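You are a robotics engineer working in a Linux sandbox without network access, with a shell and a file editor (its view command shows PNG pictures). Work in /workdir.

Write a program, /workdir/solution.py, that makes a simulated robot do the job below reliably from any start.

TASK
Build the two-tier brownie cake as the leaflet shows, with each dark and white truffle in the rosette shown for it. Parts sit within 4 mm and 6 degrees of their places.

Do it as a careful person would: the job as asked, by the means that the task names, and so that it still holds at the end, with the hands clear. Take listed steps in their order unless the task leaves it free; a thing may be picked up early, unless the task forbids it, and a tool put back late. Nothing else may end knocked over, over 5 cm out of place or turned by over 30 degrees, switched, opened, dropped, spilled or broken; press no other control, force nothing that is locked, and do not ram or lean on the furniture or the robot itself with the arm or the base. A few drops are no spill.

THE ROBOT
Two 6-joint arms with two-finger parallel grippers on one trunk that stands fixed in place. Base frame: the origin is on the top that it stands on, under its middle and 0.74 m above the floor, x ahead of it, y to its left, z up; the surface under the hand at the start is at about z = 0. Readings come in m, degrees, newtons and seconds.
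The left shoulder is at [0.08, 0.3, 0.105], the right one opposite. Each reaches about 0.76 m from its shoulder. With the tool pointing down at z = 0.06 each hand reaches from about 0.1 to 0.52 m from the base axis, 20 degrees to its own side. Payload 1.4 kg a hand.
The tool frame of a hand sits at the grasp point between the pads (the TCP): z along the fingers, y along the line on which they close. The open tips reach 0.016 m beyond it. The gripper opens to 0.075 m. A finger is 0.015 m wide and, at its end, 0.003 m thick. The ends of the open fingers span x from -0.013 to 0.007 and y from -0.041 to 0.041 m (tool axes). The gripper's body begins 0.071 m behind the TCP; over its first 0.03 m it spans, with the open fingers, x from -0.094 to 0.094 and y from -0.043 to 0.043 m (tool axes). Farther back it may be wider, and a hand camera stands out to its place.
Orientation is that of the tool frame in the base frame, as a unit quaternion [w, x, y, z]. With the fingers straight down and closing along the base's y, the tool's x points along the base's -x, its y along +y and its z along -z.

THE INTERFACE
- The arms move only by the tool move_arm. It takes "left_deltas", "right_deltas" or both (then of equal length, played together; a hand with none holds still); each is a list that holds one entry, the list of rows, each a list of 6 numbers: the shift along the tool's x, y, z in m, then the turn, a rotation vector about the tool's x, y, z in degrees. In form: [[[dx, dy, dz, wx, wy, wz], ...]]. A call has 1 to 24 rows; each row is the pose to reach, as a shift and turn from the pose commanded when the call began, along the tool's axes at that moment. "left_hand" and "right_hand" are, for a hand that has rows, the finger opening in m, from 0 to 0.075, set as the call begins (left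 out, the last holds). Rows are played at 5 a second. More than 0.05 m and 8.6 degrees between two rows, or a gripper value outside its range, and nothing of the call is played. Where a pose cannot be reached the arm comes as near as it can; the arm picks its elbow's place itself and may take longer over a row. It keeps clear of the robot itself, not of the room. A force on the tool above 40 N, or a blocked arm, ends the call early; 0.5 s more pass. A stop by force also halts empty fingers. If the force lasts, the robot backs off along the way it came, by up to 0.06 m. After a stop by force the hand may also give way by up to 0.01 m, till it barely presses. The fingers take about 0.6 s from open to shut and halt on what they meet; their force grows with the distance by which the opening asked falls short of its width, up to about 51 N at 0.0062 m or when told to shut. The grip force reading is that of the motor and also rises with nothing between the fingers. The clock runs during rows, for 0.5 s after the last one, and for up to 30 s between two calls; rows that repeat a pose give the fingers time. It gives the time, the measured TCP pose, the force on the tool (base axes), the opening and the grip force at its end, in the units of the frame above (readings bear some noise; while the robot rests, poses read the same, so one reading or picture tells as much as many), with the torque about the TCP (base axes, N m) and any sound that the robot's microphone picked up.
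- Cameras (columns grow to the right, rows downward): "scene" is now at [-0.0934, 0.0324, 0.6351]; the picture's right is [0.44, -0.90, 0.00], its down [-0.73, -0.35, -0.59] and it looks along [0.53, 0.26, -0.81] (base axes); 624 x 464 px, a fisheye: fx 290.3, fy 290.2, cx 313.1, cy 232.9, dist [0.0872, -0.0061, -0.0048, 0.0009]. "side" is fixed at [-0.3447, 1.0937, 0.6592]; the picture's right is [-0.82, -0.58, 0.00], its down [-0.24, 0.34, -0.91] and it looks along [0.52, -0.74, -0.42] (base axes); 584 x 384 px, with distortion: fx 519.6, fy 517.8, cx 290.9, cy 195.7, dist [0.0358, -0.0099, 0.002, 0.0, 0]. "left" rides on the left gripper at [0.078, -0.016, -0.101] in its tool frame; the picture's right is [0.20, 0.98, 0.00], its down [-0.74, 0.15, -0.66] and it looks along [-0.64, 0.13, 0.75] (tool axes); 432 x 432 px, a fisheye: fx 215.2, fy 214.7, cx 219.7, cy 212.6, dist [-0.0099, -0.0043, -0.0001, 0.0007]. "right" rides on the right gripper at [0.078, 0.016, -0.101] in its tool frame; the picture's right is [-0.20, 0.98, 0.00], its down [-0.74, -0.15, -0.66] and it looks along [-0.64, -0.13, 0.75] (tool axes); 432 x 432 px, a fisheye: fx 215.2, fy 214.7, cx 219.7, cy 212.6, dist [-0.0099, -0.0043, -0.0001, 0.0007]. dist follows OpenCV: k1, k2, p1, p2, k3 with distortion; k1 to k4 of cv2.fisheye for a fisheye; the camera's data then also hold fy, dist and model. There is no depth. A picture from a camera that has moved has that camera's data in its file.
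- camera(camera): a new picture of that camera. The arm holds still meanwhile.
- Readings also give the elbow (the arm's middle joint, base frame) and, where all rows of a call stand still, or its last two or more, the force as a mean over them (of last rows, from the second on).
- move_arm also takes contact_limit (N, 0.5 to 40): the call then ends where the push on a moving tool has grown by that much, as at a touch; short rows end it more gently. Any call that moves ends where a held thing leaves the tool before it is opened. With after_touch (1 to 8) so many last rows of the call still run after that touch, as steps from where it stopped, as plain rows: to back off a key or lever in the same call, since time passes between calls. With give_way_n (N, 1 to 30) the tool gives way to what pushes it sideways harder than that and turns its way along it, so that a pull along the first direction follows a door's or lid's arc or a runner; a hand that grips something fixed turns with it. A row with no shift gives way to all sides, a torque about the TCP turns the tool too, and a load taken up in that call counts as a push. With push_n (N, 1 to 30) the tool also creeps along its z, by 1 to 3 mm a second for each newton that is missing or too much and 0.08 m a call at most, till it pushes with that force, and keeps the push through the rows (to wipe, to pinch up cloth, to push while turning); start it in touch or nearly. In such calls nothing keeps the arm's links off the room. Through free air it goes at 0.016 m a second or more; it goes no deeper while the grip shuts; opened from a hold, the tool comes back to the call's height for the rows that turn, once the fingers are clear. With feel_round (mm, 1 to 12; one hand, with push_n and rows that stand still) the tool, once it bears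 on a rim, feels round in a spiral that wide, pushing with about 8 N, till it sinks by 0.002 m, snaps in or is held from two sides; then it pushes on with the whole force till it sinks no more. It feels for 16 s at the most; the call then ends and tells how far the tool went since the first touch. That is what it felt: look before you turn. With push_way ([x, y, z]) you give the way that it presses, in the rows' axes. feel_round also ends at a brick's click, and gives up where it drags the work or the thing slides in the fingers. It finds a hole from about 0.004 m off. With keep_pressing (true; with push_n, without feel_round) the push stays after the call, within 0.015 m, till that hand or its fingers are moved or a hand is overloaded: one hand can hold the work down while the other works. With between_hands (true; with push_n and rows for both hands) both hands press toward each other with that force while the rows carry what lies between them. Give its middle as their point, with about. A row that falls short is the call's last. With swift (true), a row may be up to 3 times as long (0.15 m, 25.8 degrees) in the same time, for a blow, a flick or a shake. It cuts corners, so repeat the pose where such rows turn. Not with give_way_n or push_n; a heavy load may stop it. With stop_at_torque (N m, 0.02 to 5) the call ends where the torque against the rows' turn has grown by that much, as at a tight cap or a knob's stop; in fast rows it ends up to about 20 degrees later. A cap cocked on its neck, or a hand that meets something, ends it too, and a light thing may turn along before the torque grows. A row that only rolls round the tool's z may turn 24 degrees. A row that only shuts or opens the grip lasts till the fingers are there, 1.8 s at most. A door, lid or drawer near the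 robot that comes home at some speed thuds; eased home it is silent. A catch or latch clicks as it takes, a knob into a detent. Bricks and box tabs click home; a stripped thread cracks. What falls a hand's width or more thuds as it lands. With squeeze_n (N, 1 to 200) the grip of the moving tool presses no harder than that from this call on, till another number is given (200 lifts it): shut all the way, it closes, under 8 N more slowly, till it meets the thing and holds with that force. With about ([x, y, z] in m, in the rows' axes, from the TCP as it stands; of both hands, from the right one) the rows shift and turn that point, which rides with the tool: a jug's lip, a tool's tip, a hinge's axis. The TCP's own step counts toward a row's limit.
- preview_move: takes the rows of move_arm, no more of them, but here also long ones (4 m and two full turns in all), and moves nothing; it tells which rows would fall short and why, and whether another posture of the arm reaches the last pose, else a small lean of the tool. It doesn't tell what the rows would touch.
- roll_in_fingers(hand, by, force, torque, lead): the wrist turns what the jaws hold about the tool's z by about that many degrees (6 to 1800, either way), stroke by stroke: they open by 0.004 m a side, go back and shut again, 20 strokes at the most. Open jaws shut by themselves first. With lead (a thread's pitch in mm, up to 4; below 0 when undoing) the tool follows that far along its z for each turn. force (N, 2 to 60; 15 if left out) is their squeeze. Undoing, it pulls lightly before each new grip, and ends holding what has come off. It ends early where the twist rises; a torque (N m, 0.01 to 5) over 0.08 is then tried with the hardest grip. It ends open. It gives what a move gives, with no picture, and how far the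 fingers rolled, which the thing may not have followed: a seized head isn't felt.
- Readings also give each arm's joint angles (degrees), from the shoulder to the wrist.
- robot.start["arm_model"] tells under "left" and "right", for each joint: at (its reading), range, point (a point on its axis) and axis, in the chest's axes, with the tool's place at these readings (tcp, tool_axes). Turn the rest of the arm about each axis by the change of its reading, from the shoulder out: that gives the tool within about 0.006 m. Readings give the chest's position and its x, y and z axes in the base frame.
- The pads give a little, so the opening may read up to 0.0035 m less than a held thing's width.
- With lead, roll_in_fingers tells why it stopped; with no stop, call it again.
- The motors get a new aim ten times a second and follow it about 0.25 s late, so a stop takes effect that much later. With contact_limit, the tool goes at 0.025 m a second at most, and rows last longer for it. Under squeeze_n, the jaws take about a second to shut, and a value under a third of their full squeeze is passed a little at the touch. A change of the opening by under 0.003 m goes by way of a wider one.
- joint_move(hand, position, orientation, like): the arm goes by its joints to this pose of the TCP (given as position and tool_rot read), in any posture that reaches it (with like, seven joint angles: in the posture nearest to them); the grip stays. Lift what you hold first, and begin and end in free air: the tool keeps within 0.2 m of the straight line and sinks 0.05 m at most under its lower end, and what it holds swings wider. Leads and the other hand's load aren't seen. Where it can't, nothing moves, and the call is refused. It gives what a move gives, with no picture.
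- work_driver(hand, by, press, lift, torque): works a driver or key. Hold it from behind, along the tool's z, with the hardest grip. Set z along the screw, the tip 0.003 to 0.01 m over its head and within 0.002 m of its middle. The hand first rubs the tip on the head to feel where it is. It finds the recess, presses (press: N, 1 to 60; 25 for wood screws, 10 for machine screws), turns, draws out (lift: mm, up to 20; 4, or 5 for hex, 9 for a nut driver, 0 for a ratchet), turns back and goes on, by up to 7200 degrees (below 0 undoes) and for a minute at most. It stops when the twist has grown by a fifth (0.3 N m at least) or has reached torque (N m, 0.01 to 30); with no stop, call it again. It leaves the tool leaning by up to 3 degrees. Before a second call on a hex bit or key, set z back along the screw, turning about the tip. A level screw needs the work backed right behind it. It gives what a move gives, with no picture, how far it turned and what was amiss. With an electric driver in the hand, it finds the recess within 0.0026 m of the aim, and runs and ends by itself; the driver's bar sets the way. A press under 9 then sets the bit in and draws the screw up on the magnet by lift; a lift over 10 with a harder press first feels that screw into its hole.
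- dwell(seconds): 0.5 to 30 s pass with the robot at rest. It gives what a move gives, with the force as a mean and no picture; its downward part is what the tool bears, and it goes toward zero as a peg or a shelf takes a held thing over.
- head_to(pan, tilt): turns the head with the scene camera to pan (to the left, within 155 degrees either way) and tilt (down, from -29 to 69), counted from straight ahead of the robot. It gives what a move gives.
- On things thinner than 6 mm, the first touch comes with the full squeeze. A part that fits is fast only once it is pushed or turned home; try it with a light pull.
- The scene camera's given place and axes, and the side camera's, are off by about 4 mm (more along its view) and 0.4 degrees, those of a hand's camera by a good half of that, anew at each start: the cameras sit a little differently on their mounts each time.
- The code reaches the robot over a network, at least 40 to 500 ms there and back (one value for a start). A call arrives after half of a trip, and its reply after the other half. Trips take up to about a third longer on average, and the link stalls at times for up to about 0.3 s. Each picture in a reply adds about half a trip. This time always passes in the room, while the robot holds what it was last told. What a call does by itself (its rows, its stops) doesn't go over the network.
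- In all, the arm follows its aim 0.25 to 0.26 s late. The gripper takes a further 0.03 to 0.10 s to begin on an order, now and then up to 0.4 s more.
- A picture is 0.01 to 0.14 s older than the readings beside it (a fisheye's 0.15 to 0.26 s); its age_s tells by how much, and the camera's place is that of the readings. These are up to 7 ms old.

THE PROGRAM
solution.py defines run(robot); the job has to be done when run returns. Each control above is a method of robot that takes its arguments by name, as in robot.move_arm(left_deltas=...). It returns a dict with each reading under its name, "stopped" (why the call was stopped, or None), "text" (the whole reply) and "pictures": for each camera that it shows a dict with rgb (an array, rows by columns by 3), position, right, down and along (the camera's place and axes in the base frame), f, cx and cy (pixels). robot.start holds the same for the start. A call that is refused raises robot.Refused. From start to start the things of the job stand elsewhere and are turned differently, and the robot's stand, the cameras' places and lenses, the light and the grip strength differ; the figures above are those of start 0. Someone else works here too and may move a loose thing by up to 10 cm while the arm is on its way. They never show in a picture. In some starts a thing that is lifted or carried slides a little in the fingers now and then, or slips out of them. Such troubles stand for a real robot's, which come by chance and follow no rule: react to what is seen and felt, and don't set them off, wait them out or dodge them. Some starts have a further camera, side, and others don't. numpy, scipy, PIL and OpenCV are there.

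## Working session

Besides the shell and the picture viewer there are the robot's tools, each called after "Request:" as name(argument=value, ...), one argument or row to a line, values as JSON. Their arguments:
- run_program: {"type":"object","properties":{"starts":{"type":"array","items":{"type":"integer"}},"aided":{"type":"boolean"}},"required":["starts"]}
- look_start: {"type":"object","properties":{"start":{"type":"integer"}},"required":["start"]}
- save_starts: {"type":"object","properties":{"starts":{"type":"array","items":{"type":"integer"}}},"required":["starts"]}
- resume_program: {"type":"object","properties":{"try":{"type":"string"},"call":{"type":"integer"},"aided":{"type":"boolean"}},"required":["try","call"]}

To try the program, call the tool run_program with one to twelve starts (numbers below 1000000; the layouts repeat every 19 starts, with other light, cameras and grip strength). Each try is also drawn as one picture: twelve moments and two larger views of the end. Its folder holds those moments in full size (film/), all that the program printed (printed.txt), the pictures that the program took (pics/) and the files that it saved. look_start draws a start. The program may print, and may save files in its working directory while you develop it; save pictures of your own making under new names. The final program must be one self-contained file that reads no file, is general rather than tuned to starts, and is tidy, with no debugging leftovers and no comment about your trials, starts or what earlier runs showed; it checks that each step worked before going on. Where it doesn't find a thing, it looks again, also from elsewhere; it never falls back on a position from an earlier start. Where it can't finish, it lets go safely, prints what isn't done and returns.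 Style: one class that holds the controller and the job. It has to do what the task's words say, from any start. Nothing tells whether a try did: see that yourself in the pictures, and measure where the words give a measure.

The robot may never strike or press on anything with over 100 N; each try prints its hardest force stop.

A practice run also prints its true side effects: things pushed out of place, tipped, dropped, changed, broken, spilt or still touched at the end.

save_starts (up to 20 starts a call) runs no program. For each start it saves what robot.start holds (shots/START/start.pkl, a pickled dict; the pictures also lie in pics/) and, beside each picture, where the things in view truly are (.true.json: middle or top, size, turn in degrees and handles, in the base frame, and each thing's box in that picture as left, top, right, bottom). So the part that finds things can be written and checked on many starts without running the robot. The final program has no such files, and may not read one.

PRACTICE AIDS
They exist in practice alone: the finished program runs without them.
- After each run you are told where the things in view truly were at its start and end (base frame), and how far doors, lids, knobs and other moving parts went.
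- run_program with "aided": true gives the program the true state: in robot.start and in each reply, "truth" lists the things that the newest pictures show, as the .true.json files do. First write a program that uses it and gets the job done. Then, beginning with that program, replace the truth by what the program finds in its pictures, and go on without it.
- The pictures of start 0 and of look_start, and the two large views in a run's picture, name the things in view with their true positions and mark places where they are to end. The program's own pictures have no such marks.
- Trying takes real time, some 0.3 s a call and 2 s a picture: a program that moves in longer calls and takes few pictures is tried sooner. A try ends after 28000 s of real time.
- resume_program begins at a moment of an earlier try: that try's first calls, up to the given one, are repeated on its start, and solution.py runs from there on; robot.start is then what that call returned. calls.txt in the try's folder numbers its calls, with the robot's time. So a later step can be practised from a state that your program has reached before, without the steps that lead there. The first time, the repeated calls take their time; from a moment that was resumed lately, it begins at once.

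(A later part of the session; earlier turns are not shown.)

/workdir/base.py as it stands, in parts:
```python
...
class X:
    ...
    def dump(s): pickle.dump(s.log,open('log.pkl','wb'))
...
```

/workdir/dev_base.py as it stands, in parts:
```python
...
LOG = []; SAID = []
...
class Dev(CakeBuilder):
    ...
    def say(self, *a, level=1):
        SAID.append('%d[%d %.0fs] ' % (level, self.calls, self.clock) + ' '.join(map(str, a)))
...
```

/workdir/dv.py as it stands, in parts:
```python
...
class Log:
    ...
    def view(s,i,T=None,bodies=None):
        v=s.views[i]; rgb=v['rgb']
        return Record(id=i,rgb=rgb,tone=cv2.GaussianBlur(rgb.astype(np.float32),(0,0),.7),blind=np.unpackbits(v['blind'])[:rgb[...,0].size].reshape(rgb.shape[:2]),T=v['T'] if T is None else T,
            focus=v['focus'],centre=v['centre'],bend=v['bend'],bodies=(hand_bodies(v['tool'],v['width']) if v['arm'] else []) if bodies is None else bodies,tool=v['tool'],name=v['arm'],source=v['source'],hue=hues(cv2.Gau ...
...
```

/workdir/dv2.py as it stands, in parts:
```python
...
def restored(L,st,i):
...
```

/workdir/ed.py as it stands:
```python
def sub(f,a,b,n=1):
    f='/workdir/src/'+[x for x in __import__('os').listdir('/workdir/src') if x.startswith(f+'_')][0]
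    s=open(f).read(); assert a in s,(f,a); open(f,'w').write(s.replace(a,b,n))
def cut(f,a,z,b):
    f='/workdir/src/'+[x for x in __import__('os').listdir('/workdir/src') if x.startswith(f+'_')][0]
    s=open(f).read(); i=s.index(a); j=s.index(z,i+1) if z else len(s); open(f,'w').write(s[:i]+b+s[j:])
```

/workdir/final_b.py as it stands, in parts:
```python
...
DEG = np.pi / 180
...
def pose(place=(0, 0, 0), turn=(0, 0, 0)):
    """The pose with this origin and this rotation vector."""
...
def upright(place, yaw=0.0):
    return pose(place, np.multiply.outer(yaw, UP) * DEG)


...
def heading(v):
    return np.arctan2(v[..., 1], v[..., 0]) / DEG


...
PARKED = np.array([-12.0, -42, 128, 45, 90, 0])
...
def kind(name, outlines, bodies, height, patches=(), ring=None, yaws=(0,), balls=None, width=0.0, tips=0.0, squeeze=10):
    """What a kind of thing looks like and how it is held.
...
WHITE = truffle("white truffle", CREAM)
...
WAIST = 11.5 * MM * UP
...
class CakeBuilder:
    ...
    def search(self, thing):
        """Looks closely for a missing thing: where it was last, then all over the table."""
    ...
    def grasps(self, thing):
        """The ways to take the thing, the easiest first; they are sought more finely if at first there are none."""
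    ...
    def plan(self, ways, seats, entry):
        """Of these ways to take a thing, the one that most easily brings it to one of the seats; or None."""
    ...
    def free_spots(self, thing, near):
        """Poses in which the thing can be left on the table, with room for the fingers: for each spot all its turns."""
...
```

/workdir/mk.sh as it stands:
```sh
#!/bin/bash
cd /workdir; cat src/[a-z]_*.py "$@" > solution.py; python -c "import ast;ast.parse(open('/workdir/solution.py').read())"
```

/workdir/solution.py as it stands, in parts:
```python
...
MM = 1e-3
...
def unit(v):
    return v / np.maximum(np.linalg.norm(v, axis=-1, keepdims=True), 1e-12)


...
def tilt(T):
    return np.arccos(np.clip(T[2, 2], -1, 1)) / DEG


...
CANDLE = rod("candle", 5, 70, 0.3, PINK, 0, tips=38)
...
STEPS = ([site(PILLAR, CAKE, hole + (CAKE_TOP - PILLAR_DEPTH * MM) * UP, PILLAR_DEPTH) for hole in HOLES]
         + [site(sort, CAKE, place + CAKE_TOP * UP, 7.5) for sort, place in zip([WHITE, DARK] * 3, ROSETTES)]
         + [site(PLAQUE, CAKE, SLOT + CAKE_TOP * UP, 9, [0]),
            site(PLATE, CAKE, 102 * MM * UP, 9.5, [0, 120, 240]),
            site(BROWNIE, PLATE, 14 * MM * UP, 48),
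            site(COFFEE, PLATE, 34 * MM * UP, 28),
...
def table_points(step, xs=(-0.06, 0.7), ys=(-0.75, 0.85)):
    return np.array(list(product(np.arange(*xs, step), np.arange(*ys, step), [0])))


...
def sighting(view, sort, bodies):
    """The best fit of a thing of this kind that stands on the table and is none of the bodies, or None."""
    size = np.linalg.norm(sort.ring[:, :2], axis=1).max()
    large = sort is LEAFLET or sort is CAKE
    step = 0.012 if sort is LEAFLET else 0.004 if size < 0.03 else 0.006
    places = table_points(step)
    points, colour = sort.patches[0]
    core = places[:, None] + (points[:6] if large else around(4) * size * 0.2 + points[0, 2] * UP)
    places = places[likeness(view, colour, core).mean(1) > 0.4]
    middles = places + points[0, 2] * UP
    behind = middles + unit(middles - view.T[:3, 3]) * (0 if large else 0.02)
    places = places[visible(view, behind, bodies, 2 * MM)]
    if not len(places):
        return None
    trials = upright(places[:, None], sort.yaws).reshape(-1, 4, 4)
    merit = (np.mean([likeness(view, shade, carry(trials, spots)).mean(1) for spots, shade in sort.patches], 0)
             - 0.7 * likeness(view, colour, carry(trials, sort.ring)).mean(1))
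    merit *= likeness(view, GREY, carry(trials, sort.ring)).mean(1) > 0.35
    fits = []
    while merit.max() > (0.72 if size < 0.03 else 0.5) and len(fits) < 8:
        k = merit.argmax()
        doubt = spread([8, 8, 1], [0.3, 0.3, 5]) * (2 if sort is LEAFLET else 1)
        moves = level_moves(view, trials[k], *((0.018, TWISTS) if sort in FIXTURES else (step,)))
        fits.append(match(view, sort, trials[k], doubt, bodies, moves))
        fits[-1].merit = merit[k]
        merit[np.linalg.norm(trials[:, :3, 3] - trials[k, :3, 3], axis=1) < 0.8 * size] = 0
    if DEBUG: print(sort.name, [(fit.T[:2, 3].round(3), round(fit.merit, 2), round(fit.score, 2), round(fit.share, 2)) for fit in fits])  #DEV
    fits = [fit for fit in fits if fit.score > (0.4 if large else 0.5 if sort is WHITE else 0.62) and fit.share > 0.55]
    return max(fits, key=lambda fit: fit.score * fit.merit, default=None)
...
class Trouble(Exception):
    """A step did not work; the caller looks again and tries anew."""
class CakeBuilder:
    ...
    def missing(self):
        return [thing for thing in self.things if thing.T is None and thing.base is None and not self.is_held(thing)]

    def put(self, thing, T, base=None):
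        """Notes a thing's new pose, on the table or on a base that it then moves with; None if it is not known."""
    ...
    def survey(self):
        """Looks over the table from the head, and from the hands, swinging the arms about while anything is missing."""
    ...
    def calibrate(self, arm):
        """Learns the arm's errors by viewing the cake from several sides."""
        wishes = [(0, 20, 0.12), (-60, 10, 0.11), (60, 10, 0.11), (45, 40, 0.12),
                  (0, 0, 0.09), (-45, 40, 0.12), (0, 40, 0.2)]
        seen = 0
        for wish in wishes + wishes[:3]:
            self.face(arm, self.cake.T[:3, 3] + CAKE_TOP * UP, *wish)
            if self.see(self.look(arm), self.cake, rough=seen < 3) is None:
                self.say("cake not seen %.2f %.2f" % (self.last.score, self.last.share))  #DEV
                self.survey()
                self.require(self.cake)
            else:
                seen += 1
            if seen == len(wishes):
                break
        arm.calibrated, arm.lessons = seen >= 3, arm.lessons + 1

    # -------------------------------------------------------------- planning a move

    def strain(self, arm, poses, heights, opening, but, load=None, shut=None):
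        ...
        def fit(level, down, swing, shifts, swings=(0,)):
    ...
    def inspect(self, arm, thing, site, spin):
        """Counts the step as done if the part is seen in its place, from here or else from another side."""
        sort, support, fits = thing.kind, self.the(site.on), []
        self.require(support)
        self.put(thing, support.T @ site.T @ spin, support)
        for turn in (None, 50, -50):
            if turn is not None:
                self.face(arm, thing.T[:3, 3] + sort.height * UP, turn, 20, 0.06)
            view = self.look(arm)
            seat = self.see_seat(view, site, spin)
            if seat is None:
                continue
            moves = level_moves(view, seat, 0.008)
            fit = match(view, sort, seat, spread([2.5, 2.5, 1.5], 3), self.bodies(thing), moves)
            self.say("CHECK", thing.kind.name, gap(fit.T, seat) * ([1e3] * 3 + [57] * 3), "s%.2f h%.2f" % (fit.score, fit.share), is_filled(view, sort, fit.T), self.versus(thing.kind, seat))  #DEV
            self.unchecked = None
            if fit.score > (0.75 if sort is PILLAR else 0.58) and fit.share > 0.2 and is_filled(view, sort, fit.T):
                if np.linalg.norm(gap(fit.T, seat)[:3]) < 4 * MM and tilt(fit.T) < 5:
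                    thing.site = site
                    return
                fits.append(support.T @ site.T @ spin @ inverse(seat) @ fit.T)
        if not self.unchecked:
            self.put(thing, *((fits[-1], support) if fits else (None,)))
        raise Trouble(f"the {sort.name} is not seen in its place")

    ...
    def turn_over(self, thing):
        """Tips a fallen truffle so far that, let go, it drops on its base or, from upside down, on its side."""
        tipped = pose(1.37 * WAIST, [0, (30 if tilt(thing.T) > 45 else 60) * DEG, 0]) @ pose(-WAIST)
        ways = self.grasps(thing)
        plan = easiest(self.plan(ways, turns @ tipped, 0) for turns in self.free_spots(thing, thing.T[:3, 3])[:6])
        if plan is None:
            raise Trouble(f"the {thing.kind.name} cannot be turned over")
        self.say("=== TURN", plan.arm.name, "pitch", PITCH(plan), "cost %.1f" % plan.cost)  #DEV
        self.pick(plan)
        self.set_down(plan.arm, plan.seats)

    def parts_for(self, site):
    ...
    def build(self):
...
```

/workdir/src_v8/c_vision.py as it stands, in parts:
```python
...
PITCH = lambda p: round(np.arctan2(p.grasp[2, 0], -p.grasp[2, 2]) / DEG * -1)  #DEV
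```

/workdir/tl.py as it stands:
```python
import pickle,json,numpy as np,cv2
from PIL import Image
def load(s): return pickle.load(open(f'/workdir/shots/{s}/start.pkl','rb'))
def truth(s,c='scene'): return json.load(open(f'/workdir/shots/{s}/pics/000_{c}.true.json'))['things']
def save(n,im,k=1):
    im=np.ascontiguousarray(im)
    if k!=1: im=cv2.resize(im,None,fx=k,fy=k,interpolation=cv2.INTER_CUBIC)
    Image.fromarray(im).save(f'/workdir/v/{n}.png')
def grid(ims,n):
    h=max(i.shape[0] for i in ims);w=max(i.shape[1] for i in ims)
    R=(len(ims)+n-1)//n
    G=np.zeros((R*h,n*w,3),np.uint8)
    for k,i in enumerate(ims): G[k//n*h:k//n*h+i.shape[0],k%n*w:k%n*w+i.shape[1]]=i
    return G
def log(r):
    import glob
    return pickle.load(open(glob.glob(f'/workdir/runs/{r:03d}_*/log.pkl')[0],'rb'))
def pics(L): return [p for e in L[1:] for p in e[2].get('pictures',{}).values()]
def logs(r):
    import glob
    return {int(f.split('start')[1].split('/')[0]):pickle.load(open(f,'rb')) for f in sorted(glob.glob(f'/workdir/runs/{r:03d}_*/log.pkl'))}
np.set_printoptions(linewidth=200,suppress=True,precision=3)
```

```bash
cd /workdir && cat > t75.py <<'EOF'
from dv2 import *
import re,os
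np.set_printoptions(linewidth=220,suppress=True,precision=1)
for f in sorted(glob.glob('runs/0[1-3]*/said.txt')):
    r,st=map(int,re.findall(r'(\d+)_start(\d+)',f)[0])
    if r<17: continue
    s=open(f).read(); m=re.findall(r'\[(\d+) \d+s\] CHECK candle \[([^\]]*)\] (\S+ \S+)',s)
    if not m: continue
    se=re.findall(r'seat \[([^\]]*)\]',s)[-1]; pi=re.findall(r'=== candle (\w+) pitch (\S+)',s)[-1]
    L=Log(r,st); TT={t['name']:t for t in L.views[int(m[-1][0])]['truth']}; o=''
    if 'pink candle' in TT and 'glazed brownie cake' in TT:
        c=np.array(TT['glazed brownie cake']['centre'][:2]); o=' '.join('%s %s t%d'%(k[:4],(TT[k]['centre'][:2]-c)*1e3,TT[k]['tilt']) for k in('tier plate','iced top layer','pink candle') if k in TT)
    print(r,st,*pi,'seat',np.array(se.split(),float),'check',np.array(m[-1][1].split(),float)[:5],m[-1][2],o)
EOF
python t75.py
```

```text
17 40 left 32.0 seat [ 0.5  0.8 -0.6] check [-0.5  0.4 -0.6  0.1 -0.6] s0.98 h0.71 tier [ 1. -1.] t0 iced [ 0. -1.] t0 pink [ 0. -1.] t0
17 43 left 32.0 seat [ 1.2 -1.4  1.2] check [-0.4 -0.  -0.4  0.  -0.6] s0.99 h0.73 tier [0. 0.] t0 iced [ 0. -1.] t0 pink [ 1. -1.] t0
17 49 left 40.0 seat [-0.1 -0.3 -2.3] check [-0.4  0.2 -0.6 -0.2 -0.5] s0.99 h0.72 tier [0. 0.] t0 iced [1. 1.] t0 pink [1. 0.] t0
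17 54 right 32.0 seat [ 0.3  0.3 -0.8] check [-0.1 -0.4 -0.3  0.5 -0.1] s0.98 h0.72 tier [0. 0.] t0 iced [0. 0.] t0 pink [1. 0.] t0
17 55 right 40.0 seat [ 1.9  1.4 -2.2] check [-0.  -0.7 -0.7  0.5 -0.5] s0.99 h0.73 tier [-1.  0.] t0 iced [-1. -1.] t0 pink [ 0. -1.] t0
17 57 right 40.0 seat [ 0.3  0.3 -2.8] check [-0.  -0.5 -0.8  0.7  0.2] s0.99 h0.74 tier [0. 0.] t0 iced [ 0. -1.] t0 pink [1. 0.] t0
18 58 left 40.0 seat [ 1.3 -0.4 -0.9] check [ 0.4  0.2 -0.2  0.1  0.3] s0.93 h0.70 tier [0. 0.] t0 iced [ 1. -1.] t0 pink [1. 0.] t0
18 59 left 32.0 seat [ 1.6  0.6 -0.1] check [ 0.2  0.4 -0.1  0.6  0.1] s1.00 h0.70 tier [1. 0.] t0 iced [1. 0.] t0 pink [1. 0.] t0
18 62 left 32.0 seat [ 2.  -0.7 -0.3] check [ 0.3  0.1 -0.   0.2 -0.4] s1.00 h0.70 tier [0. 0.] t0 iced [ 0. -1.] t0 pink [ 0. -1.] t0
18 67 left 40.0 seat [ 4.5 -3.1  0.3] check [ 0.4 -0.  -0.1  0.2 -0.1] s1.00 h0.69 tier [-1.  0.] t0 iced [0. 0.] t0 pink [0. 0.] t0
18 69 right 40.0 seat [1.7 2.3 0. ] check [ 0.3 -0.1 -0.2 -0.   0.3] s1.00 h0.70 tier [0. 1.] t0 iced [0. 1.] t0 pink [1. 1.] t0
18 70 left 40.0 seat [ 0.6 -0.6  1.2] check [ 0.1 -0.4 -0.3  0.2  0.3] s0.93 h0.69 tier [1. 0.] t0 iced [ 1. -1.] t0 pink [ 2. -1.] t0
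18 71 left 40.0 seat [ 2.3 -2.5  1.3] check [-0.9 -0.1 -0.7 -3.2 -1.7] s0.99 h0.69 tier [-1.  1.] t0 iced [-1.  0.] t0 pink [-3.  2.] t6
18 72 left 40.0 seat [ 1.5 -0.4  1.2] check [ 0.2 -0.  -0.2 -0.2  0. ] s0.97 h0.72 tier [1. 0.] t0 iced [2. 1.] t0 pink [2. 1.] t0
18 74 left 40.0 seat [ 1.7 -0.7 -1. ] check [-0.2  0.1 -0.5 -0.6  0. ] s0.97 h0.70 tier [-1.  1.] t0 iced [-1.  2.] t0 pink [-1.  2.] t0
18 75 right 40.0 seat [ 2.1  2.1 -0.5] check [ 0.1  0.4 -0.5  0.2  1. ] s0.94 h0.69 tier [0. 0.] t0 iced [ 0. -1.] t0 pink [ 1. -1.] t0
18 79 right 40.0 seat [ 0.4  0.7 -0.5] check [ 0.5 -0.  -0.1  0.2  0. ] s0.99 h0.71 tier [0. 1.] t0 iced [-1.  0.] t0 pink [0. 0.] t0
21 101 right 32.0 seat [ 1.1  1.8 -1.4] check [ 0.   0.1 -0.2 -0.1  0.2] s0.97 h0.69 
21 102 left 32.0 seat [ 2.5 -1.1 -0.4] check [-1.4  0.3 -1.  -1.9 -2.6] s1.00 h0.68 
21 103 left 40.0 seat [ 1.2 -0.9  0.7] check [-0.  -0.2 -0.3 -0.1  0.2] s0.91 h0.71 
21 104 right 32.0 seat [ 1.3  0.6 -1.1] check [ 0.2 -0.3 -0.3  0.2  0.2] s0.97 h0.69 
21 105 left 40.0 seat [ 0.7 -1.4  0.9] check [ 0.1 -0.  -0.2 -0.1 -0.2] s1.00 h0.71 
21 106 left 40.0 seat [ 1.7 -1.   1.7] check [ 0.2  0.1 -0.3  0.2  0.3] s0.99 h0.69 
21 107 right 40.0 seat [ 0.7  1.1 -0.3] check [-0.   0.5 -0.1 -0.   0.4] s0.97 h0.70 
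21 108 left 40.0 seat [ 1.1 -0.2  0.7] check [ 0.3  0.2 -0.1  0.1  0.2] s0.99 h0.70 
21 109 left 40.0 seat [ 1.2 -0.4  0.5] check [ 0.4  0.2 -0.1  0.1 -0.4] s0.99 h0.70 
23 112 right 48 seat [ 0.7  2.  -1.1] check [-0.   0.5 -0.1  0.1  0.2] s0.99 h0.69 
23 113 right 40 seat [ 1.   0.6 -0.5] check [-0.1  0.2 -0.4  0.3  1. ] s0.96 h0.69 
23 114 left 40 seat [ 3.1 -1.5  1.3] check [ 0.2 -0.  -0.6  0.2  0.7] s1.00 h0.70 
23 115 right 48 seat [ 0.2  0.9 -0.7] check [ 0.2  0.4 -0.1  0.1  0. ] s1.00 h0.70 
23 116 left 32 seat [1.8 0.1 0.5] check [ 0.1 -0.1 -0.2  0.3  0.1] s0.95 h0.68 
23 117 right 40 seat [ 0.7  0.6 -0.3] check [ 0.6  0.1 -0.   0.5 -0.2] s0.97 h0.70 
23 118 right 48 seat [ 0.2  1.  -2. ] check [-0.   0.5 -0.1 -0.1 -0.1] s0.99 h0.70 
23 119 left 32 seat [ 1.  -0.   0.3] check [-0.1 -0.3 -0.1 -0.3 -0.9] s0.98 h0.70 
23 120 right 32 seat [1.3 1.  0.5] check [ 0.4 -0.1 -0.  -0.2  0.1] s0.97 h0.70 
23 121 left 32 seat [ 2.5 -0.3  1. ] check [ 0.5  0.4 -0.   0.2 -0.2] s1.00 h0.70 
23 122 left 40 seat [0.5 0.2 0.2] check [ 0.1 -0.3 -0.2 -0.   0.6] s1.00 h0.70 
23 123 right 32 seat [ 0.7  0.8 -1. ] check [-0.   0.1 -0.3  0.1  0.3] s0.97 h0.69 
26 106 right 48 seat [ 0.1  1.9 -1.9] check [-0.2  0.7 -0.1  0.3  0.2] s0.97 h0.71 tier [0. 1.] t0 iced [-1.  0.] t0 pink [-1.  1.] t0
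26 111 right 32 seat [ 1.6  0.5 -0.4] check [ 0.3 -0.2 -0.1 -0.1  0.1] s0.98 h0.70 tier [0. 1.] t0 iced [0. 0.] t0 pink [1. 1.] t0
27 106 left 40 seat [ 2.6 -1.2  1.3] check [-0.1 -0.  -0.4  0.1  0.5] s1.00 h0.70 tier [0. 1.] t0 iced [1. 1.] t0 pink [1. 1.] t0
27 111 right 32 seat [1.2 2.3 0.1] check [ 0.4  0.1  0.   0.1 -0. ] s0.97 h0.69 tier [0. 0.] t0 iced [1. 0.] t0 pink [1. 0.] t0
32 138 left 32 seat [ 1.9 -1.7 -0.1] check [ 0.1 -0.3 -0.1  0.  -0.7] s1.00 h0.69 tier [-1.  0.] t0 iced [-1.  0.] t0 pink [-1.  0.] t0
32 146 left 40 seat [ 1.9 -0.9  0.7] check [ 0.2 -0.2 -0.3  0.1  0.2] s1.00 h0.70 tier [1. 0.] t0 iced [2. 0.] t0 pink [2. 0.] t0
```

```bash
cd /workdir && python - <<'EOF'
import glob,re
for f in sorted(glob.glob('runs/0[1-3]*/said.txt')):
    r,st=map(int,re.findall(r'(\d+)_start(\d+)',f)[0]); cur=None; o=[]
    for l in open(f):
        m=re.search(r'=== (?:RELAY )?([a-z ]+?) (left|right)',l)
        if m: cur=m[1]
        m=re.search(r'SLID (\S+)',l)
        if m: o.append('%s %.1f'%(cur,float(m[1])))
        if 'left the tool' in l and 'TROUBLE' in l: o.append('OUT '+cur)
    if o: print(r,st,o)
EOF
cat > t76.py <<'EOF'
from dv2 import *
import collections,time
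np.set_printoptions(linewidth=220,suppress=True,precision=1)
L=Log(32,138); i=[int(l[2:].split()[0]) for l in open(L.dir+'/said.txt') if 'CHECK dark' in l][1]
b=restored(L,138,i)
for a in b.arms: a.q=PARKED.copy()
th=[t for t in b.things if t.kind is WHITE and t.T is not None and t.T[2,3]<.01][0]
for t in b.things: print(t.kind.name, None if t.T is None else (t.T[:3,3]*1e3, round(heading(t.T[:3,0]))))
th.T=pose([.530,.421,.0115])@upright([0,0,0],180)@pose(turn=[0,90*DEG,0])@pose(-WAIST); th.fallen=True
ways=b.grasps(th); print(len(ways),[(w.arm.name,PITCH(w),round(w.cost,1)) for w in ways])
tipped = pose(1.37 * WAIST, [0, 30 * DEG, 0]) @ pose(-WAIST)
for turns in b.free_spots(th,th.T[:3,3]):
    p=b.plan(ways,turns@tipped,0); print(turns[0,:2,3]*1e3, p and (PITCH(p),round(p.cost,1)))
EOF
python t76.py
```

```text
17 49 ['white truffle 7.3', 'candle 5.2']
17 53 ['iced top layer 7.7']
17 57 ['pillar 5.3', 'OUT coffee sponge layer']
18 67 ['white truffle 6.0']
18 70 ['white truffle 3.6', 'coffee sponge layer 4.6']
18 71 ['dark truffle 3.5', 'brownie layer 3.9']
18 75 ['white truffle 10.5', 'candle 3.7']
21 102 ['OUT coffee sponge layer', 'OUT coffee sponge layer']
21 108 ['white truffle 5.6']
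21 109 ['coffee sponge layer 6.8']
23 112 ['tier plate 5.5']
23 113 ['dark truffle 6.8']
23 118 ['plaque 9.0']
26 111 ['tier plate 3.6']
30 126 ['plaque 3.9']
32 146 ['plaque 3.7']
leaflet (array([556.3, 260.5,   0. ]), -1)
cake (array([317.5, 196.8,   0. ]), -176)
pillar rack (array([470.4, 512.3,   0. ]), 0)
candle holder (array([392.9, -99.7,   0. ]), 0)
tier plate None
coffee sponge layer (array([576.2, -44.2,   0. ]), -1)
iced top layer (array([ 542.2, -175.6,    0. ]), 0)
brownie layer (array([610.5, 572.4,   0. ]), 0)
white truffle (array([497.7, 237.3,   0. ]), -2)
dark truffle (array([284.4, 128.6,  52. ]), 34)
white truffle (array([360., 134.,  52.]), 4)
dark truffle (array([393.1, 202.2,  52. ]), 19)
white truffle (array([241.9, 191.3,  52. ]), -11)
dark truffle (array([462.9, -68.5,   0. ]), 0)
pillar (array([319.9, 163.9,  16.5]), -86)
pillar (array([344.7, 215.2,  16.5]), -86)
pillar (array([287.9, 211.1,  16.5]), -56)
candle (array([392.9, -99.7,   4. ]), 0)
plaque (array([ 392.8, -149.2,    4. ]), -90)
10 [('left', 16, np.float64(2.5)), ('left', 20, np.float64(2.6)), ('left', 24, np.float64(2.8)), ('left', 28, np.float64(3.1)), ('left', 32, np.float64(3.5)), ('left', 36, np.float64(3.9)), ('left', 40, np.float64(4.4)), ('left', 44, np.float64(5.0)), ('left', 48, np.float64(5.7)), ('left', 52, np.float64(8.3))]
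[295.  -0.] (28, np.float64(5.8))
[340.  -0.] (28, np.float64(6.1))
[385.  45.] (24, np.float64(6.5))
[250.  45.] (20, np.float64(5.1))
[250.  -0.] (32, np.float64(5.6))
[295. -45.] (24, np.float64(5.7))
[385.  -0.] (32, np.float64(6.7))
[430.  45.] (24, np.float64(6.9))
[250. -45.] (24, np.float64(5.7))
[430.  -0.] (32, np.float64(7.4))
[205.  45.] (28, np.float64(4.9))
[205.  -0.] (28, np.float64(4.9))
[475.  90.] (24, np.float64(6.5))
[475. 135.] (24, np.float64(6.2))
[475.  45.] (24, np.float64(7.0))
[295. -90.] (32, np.float64(6.6))
```

```bash
cd /workdir && cat > t76.py <<'EOF'
from dv2 import *
import collections,time
np.set_printoptions(linewidth=220,suppress=True,precision=1)
L=Log(32,138); i=[int(l[2:].split()[0]) for l in open(L.dir+'/said.txt') if 'CHECK dark' in l][1]
b=restored(L,138,i)
for a in b.arms: a.q=PARKED.copy()
th=[t for t in b.things if t.kind is WHITE and t.T is not None and t.T[2,3]<.01][0]
for x in (.538,.541,.544,.547,.550):
  for yaw in (180,165,195):
    th.T=pose([x,.416,.0115])@upright([0,0,0],yaw)@pose(turn=[0,90*DEG,0])@pose(-WAIST); th.fallen=True
    ways=b.grasps(th); print(x,yaw,len(ways),[(PITCH(w),int(w.cost)) for w in ways])
print([(L.views[i]['things'][0][1][:2,3]*1e3,L.views[i]['things'][1][1][:2,3]*1e3) for i in list(L.views)[3::25]])
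EOF
python t76.py; python - <<'EOF'
import cv2,glob,numpy as np
fs=sorted(glob.glob('runs/031_start138/pics/2[3-7]*.png')); print([f[-13:-4] for f in fs])
fs=[f for f in fs if 'left' in f][-9:-1]
ims=[cv2.imread(f)[::-1,::-1].copy() for f in fs]
for im,i in zip(ims,fs): cv2.putText(im,i[-12:-4],(4,16),0,.5,(0,255,255),1)
cv2.imwrite('v/a.png',cv2.resize(np.vstack([np.hstack(ims[:4]),np.hstack(ims[4:])]),None,fx=.8,fy=.8,interpolation=cv2.INTER_AREA))
EOF
```

```text
0.538 180 10 [(20, 2), (24, 2), (16, 3), (28, 3), (32, 3), (36, 3), (40, 4), (44, 5), (48, 5), (52, 8)]
0.538 165 10 [(20, 2), (24, 3), (28, 3), (32, 3), (36, 4), (40, 4), (44, 5), (48, 6), (52, 8), (16, 15)]
0.538 195 10 [(20, 2), (24, 2), (28, 3), (32, 3), (36, 3), (40, 4), (44, 4), (48, 5), (52, 8), (16, 15)]
0.541 180 10 [(20, 2), (24, 2), (28, 3), (32, 3), (36, 3), (16, 4), (40, 4), (44, 5), (48, 5), (52, 8)]
0.541 165 9 [(24, 3), (20, 3), (28, 3), (32, 3), (36, 4), (40, 4), (44, 5), (48, 6), (52, 8)]
0.541 195 9 [(24, 2), (28, 3), (20, 3), (32, 3), (36, 3), (40, 4), (44, 4), (48, 5), (52, 8)]
0.544 180 10 [(20, 2), (24, 2), (28, 3), (32, 3), (36, 4), (40, 4), (44, 5), (16, 5), (48, 5), (52, 8)]
0.544 165 9 [(24, 3), (28, 3), (32, 3), (20, 4), (36, 4), (40, 4), (44, 5), (48, 6), (52, 8)]
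0.544 195 9 [(24, 3), (28, 3), (32, 3), (36, 4), (20, 4), (40, 4), (44, 5), (48, 5), (52, 8)]
0.547 180 9 [(20, 2), (24, 2), (28, 3), (32, 3), (36, 4), (40, 4), (44, 5), (48, 5), (52, 8)]
0.547 165 9 [(24, 4), (28, 4), (32, 4), (36, 5), (40, 5), (44, 6), (48, 6), (52, 9), (20, 15)]
0.547 195 9 [(24, 4), (28, 4), (32, 4), (36, 4), (40, 5), (44, 5), (48, 6), (52, 8), (20, 15)]
0.55 180 9 [(24, 3), (20, 3), (28, 3), (32, 3), (36, 4), (40, 4), (44, 5), (48, 5), (52, 8)]
0.55 165 8 [(24, 5), (28, 5), (32, 5), (36, 6), (40, 6), (44, 7), (48, 7), (52, 9)]
0.55 195 8 [(32, 5), (36, 5), (40, 6), (44, 6), (48, 7), (52, 8), (24, 15), (28, 15)]
[(array([554.9, 265.2]), array([316.7, 199.5])), (array([556.5, 260.1]), array([317.7, 196.5])), (array([556.2, 260.5]), array([317.5, 196.8])), (array([554.2, 259.7]), array([317.7, 196.3])), (array([554.1, 259.5]), array([317.8, 196.2]))]
['/231_left', '/245_left', '247_right', '250_scene', '/251_left', '252_right', '255_scene', '/256_left', '257_right', '260_scene', '/261_left', '262_right', '267_scene', '/268_left', '269_right', '274_scene', '/275_left', '276_right']Traceback (most recent call last):
  File "<stdin>", line 6, in <module>
    return _nx.concatenate(arrs, 0, dtype=dtype, casting=casting)
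           ~~~~~~~~~~~~~~~^^^^^^^^^^^^^^^^^^^^^^^^^^^^^^^^^^^^^^^
ValueError: all the input array dimensions except for the concatenation axis must match exactly, but along dimension 1, the array at index 0 has size 1728 and the array at index 1 has size 864
```

View /workdir/v/a.png

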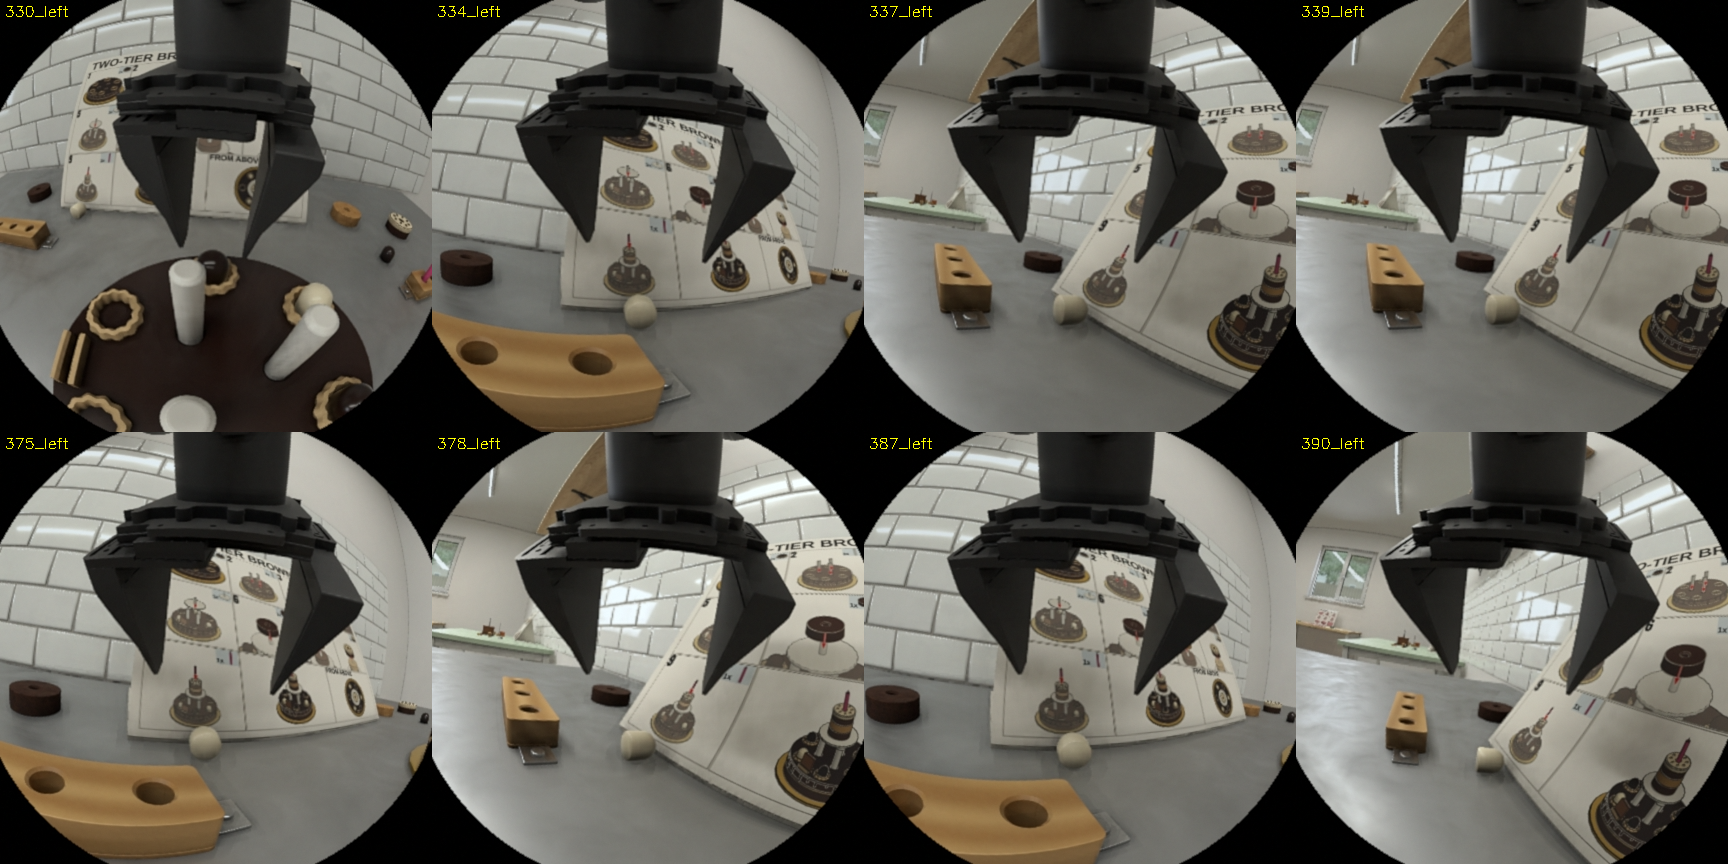

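```bash
cd /workdir && cat > p1.py <<'EOF'
from ed import *
sub('c', '''    places = table_points(step)
    points, colour''', '''    places = table_points(step)
    places = places[unit(view.T[:3, 3] - places)[:, 2] > 0.25]       # at a flatter slant the wall may pass for a thing
    points, colour''')
sub('f', '''        arm.calibrated, arm.lessons = seen >= 3, arm.lessons + 1
''', '''        arm.calibrated, arm.lessons = seen >= 3, arm.lessons + 1
        if self.missing():
            self.survey()
''')
sub('h', '''            if plan is None:
                raise Trouble(f"no {site.kind.name} can be taken to its place")
''', '''            if plan is None:
                for thing in parts:
                    if thing.base is None:
                        self.put(thing, None)
                raise Trouble(f"no {site.kind.name} can be taken to its place")
''')
sub('h', "< 4 * MM and tilt(fit.T) < 5:", "< 4 * MM and tilt(fit.T) < (1.8 if sort is CANDLE else 5):")
EOF
python p1.py; python - <<'EOF'
import tl
s=tl.load(138%19)
open('x12.py','w').write('''MODEL = %r
CHEST = %r
def run(robot):
    print(sorted(robot.start))
    robot.start.setdefault('arm_model', MODEL); robot.start.setdefault('chest position', CHEST)
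    b = Dev(robot); t = time.process_time()
    for site in STEPS[:7]:
        th = next(x for x in b.things if x.kind is site.kind and x.site is None); th.base, th.local, th.site = b.cake, site.T, site
    [x for x in b.things if x.kind is WHITE][-1].fallen = True
    del STEPS[8:]
    try: b.build()
    except Exception: b.say('CRASH', traceback.format_exc()[-1200:])
    b.say('cpu', round(time.process_time() - t)); pickle.dump(LOG, open('log.pkl', 'wb')); open('said.txt', 'w').write('\\n'.join(SAID) + '\\n')
    print(SAID[-1], 'troubles', sum('TROUBLE' in s for s in SAID), 'crash' * any('CRASH' in s for s in SAID))
'''%(__import__('json').loads(__import__('json').dumps(s['arm_model'],default=lambda a:a.tolist())),list(map(float,s['chest position']))))
EOF
./mk.sh dev_base.py x12.py; tail -3 runs/031_start138/calls.txt; grep -n "^def run" solution.py
```

```text
424 894.9 s camera
425 901.9 s move_arm
426 904.5 s move_arm
1795:def run(robot):
1803:def run(robot):
```

Request:
resume_program(
  try="031_start138",
  call=426,
  aided=true,
)

```text
start 138: the program ran to its end; ended at 1358 s after 168 calls; force stops 0; side effects: none; picture: runs/033_start138/film.png
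truly, at the start (base frame, m): glazed brownie cake middle [0.31, 0.2, 0.031], turned -176.0 degrees; cake pillar middle [0.46, 0.56, 0.052], turned -90.0 degrees; cake pillar middle [0.46, 0.515, 0.052], turned -90.0 degrees; cake pillar middle [0.46, 0.47, 0.052], turned -90.0 degrees; tier plate middle [0.145, 0.435, 0.031], turned -154.0 degrees; brownie layer middle [0.599, 0.577, 0.01], turned 6.0 degrees; coffee sponge layer middle [0.569, -0.04, 0.01], turned 76.0 degrees; iced top layer middle [0.534, -0.17, 0.013], turned 37.0 degrees; pink candle middle [0.385, -0.095, 0.039], turned -90.0 degrees; chocolate plaque middle [0.385, -0.144, 0.022], turned -90.0 degrees; dark truffle middle [0.479, 0.087, 0.011], turned -22.0 degrees; white truffle middle [0.12, -0.041, 0.011], turned 27.0 degrees; dark truffle middle [0.304, -0.054, 0.011], turned -111.0 degrees; white truffle middle [0.106, 0.007, 0.011], turned -119.0 degrees; dark truffle middle [0.456, -0.065, 0.011], turned 38.0 degrees; white truffle middle [0.488, 0.241, 0.011], turned -150.0 degrees
truly, at the end (base frame, m): glazed brownie cake middle [0.31, 0.2, 0.031], turned -176.0 degrees; cake pillar middle [0.28, 0.214, 0.064], turned -145.0 degrees; cake pillar middle [0.337, 0.219, 0.064], turned -160.0 degrees; cake pillar middle [0.312, 0.167, 0.064], turned -176.0 degrees; tier plate middle [0.145, 0.435, 0.031], turned -154.0 degrees; brownie layer middle [0.599, 0.577, 0.01], turned 6.0 degrees; coffee sponge layer middle [0.569, -0.04, 0.01], turned 76.0 degrees; iced top layer middle [0.534, -0.17, 0.013], turned 37.0 degrees; pink candle middle [0.385, -0.095, 0.039], turned -90.0 degrees; chocolate plaque middle [0.385, -0.144, 0.022], turned -90.0 degrees; dark truffle middle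 [0.385, 0.207, 0.063], turned -2.0 degrees; white truffle middle [0.234, 0.195, 0.063], turned 12.0 degrees; dark truffle middle [0.277, 0.132, 0.063], turned -71.0 degrees; white truffle middle [0.352, 0.137, 0.063], turned -102.0 degrees; dark truffle middle [0.456, -0.065, 0.011], turned 38.0 degrees; white truffle middle [0.533, 0.419, 0.012], turned -105.0 degrees
['arm_model', 'chest axes', 'chest position', 'head pan, tilt', "left joints allow a turn about the tool's z of", 'left_elbow', 'left_force', 'left_ft_torque', 'left_grip_force', 'left_grip_width', 'left_joint angles', 'left_mean force', 'left_position', 'left_tool_rot', 'pictures', 'right_elbow', 'right_force', 'right_ft_torque', 'right_grip_force', 'right_grip_width', 'right_joint angles', 'right_mean force', 'right_position', 'right_tool_rot', 'stopped', 'text', 'time_s', 'truth']
Looking again, as the white truffle cannot be turned over.
Looking again, as the white truffle cannot be turned over.
Looking again, as the white truffle cannot be turned over.
Looking again, as the white truffle cannot be turned over.
Looking again, as the white truffle cannot be turned over.
Looking again, as the white truffle cannot be turned over.
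Looking again, as the white truffle cannot be turned over.
Looking again, as the white truffle cannot be turned over.
Looking again, as the white truffle cannot be turned over.
Looking again, as the white truffle cannot be turned over.
Not done: white truffle
1[168 1358s] cpu 49 troubles 10
```

```bash
cd /workdir && W=260 ./sd 33 138 2 | sed -n 1,32p; cat > t77.py <<'EOF'
from dv2 import *
np.set_printoptions(linewidth=220,suppress=True,precision=1)
L=Log(33,138); i=[int(l[2:].split()[0]) for l in open(L.dir+'/said.txt') if 'TROUBLE' in l][0]
j=min(k for k in L.views if k>i); print(i,j)
for n,T,*_ in L.views[j]['things']: print(n,None if T is None else (T[:3,3]*1e3,round(heading(T[:3,0])),round(tilt(T)),round(heading(T[:3,2]))))
EOF
python t77.py
```

```text
[6] found leaflet [583 266.9 1.6] m0.70 s0.80 h0.99
[6] found cake [320.3 197.9 2.1] m0.85 s0.77 h1.00
[6] found candle holder [396.5 -98.3 -0.1] m1.00 s0.99 h1.00
[6] found coffee sponge layer [580.1 -41.7 -0.1] m1.00 s1.00 h1.00
[6] found iced top layer [547.9 -173.5 -0.1] m0.99 s0.89 h1.00
[6] found white truffle [535.7 418.8 0.1] m0.82 s0.84 h1.00
[6] found dark truffle [466.3 -67.5 0] m0.99 s1.00 h1.00
[9] found pillar rack [465.3 511.1 -0.2] m1.00 s0.91 h1.00
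[9] found brownie layer [602.4 571.9 0] m1.00 s0.98 h1.00
[36] GONE pillar rack [468.7 508.2 0]
[36] GONE white truffle [537.3 414.2 0]
[36] found white truffle [551.6 409.6 0.2] m0.80 s0.67 h1.00
[42] found pillar rack [468.8 508.4 -0.2] m1.00 s0.91 h1.00
[42] found tier plate [155.5 429.2 -0.2] m0.65 s0.93 h0.57
[64] rest [53 46 82 53 48 60 53 72 86 59 52 53 56 82 52 58 76 80 49 54 52 48 62 70 60 56] h1.00 elev 26 TRUE [-19 12 1] tilt 90 yaw -105.0
[67] rest [61 70 83 60 69 69 50 55 54 59 73 68 65 78 57 61 74 66 43 41 59 60 71 72 62 67] h1.00 elev 25 TRUE [-19 12 1] tilt 90 yaw -105.0
[67] TROUBLE the white truffle cannot be turned over
[75] rest [56 65 87 63 57 56 52 91 87 55 57 60 45 85 48 44 57 45 61 61 46 37 68 63 73 77] h1.00 elev 26 TRUE [-11 8 1] tilt 90 yaw -105.0
[78] rest [63 64 86 62 62 70 50 51 60 51 69 62 65 71 56 67 73 67 50 48 50 48 66 75 65 61] h1.00 elev 28 TRUE [-11 8 1] tilt 90 yaw -105.0
[78] TROUBLE the white truffle cannot be turned over
[86] rest [62 65 91 67 67 72 54 91 91 49 57 62 55 91 53 48 62 55 58 68 59 48 75 72 80 79] h1.00 elev 25 TRUE [-11 8 1] tilt 90 yaw -105.0
[89] rest [61 71 86 61 61 72 49 53 60 49 58 66 61 71 55 69 70 70 48 42 60 55 67 70 66 61] h1.00 elev 27 TRUE [-11 8 1] tilt 90 yaw -105.0
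[89] TROUBLE the white truffle cannot be turned over
[97] rest [61 64 85 59 59 64 50 89 91 58 51 48 46 94 39 49 65 46 63 64 56 56 67 67 81 81] h1.00 elev 25 TRUE [-12 7 1] tilt 90 yaw -105.0
[100] rest [59 68 82 66 60 67 50 55 62 47 65 67 60 69 58 60 68 68 41 42 53 53 74 68 62 57] h1.00 elev 27 TRUE [-12 7 1] tilt 90 yaw -105.0
[100] TROUBLE the white truffle cannot be turned over
[108] rest [58 63 87 62 58 67 45 87 89 51 52 61 50 83 53 47 63 56 59 64 53 55 55 65 71 77] h1.00 elev 25 TRUE [-11 8 1] tilt 90 yaw -105.0
[111] rest [58 71 86 59 65 68 54 49 57 59 59 66 59 73 52 64 64 71 47 49 62 54 69 70 65 73] h1.00 elev 27 TRUE [-11 8 1] tilt 90 yaw -105.0
[111] TROUBLE the white truffle cannot be turned over
[119] rest [71 59 96 67 63 56 46 94 91 61 46 58 49 78 49 45 56 45 65 65 66 60 68 69 84 83] h1.00 elev 24 TRUE [-12 8 1] tilt 90 yaw -105.0
[122] rest [67 63 83 62 65 69 56 52 54 63 69 65 57 65 52 63 67 65 50 58 57 53 66 73 62 64] h1.00 elev 27 TRUE [-12 8 1] tilt 90 yaw -105.0
[122] TROUBLE the white truffle cannot be turned over
67 72
leaflet (array([573.1, 260.2,   0. ]), -1, 0, 0)
cake (array([317.2, 193.6,   0. ]), -176, 0, 0)
pillar rack (array([469.5, 506.4,   0. ]), 0, 0, 0)
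candle holder (array([ 393. , -101.6,    0. ]), 0, 0, 0)
tier plate (array([156. , 428.5,   0. ]), 0, 0, 0)
coffee sponge layer (array([576.3, -47. ,   0. ]), 1, 0, 0)
iced top layer (array([ 542.8, -178. ,    0. ]), 0, 0, 0)
brownie layer (array([607.4, 565.8,   0. ]), 0, 0, 0)
white truffle (array([241.6, 188. ,  52. ]), -176, 0, 0)
dark truffle (array([284.2, 125.3,  52. ]), -176, 0, 0)
white truffle (array([359.8, 130.9,  52. ]), -176, 0, 0)
dark truffle (array([392.8, 199.2,  52. ]), -176, 0, 0)
white truffle (array([531.6, 412.4,  11.5]), 0, 90, 0)
dark truffle (array([463. , -71.7,   0. ]), 0, 0, 0)
pillar (array([319.6, 160.8,  16.5]), -176, 0, 0)
pillar (array([344.4, 212.1,  16.5]), -176, 0, 0)
pillar (array([287.5, 207.9,  16.5]), -176, 0, 0)
candle (array([ 393. , -101.6,    4. ]), 0, 0, 0)
plaque (array([ 392.9, -151.1,    4. ]), -90, 0, 0)
```

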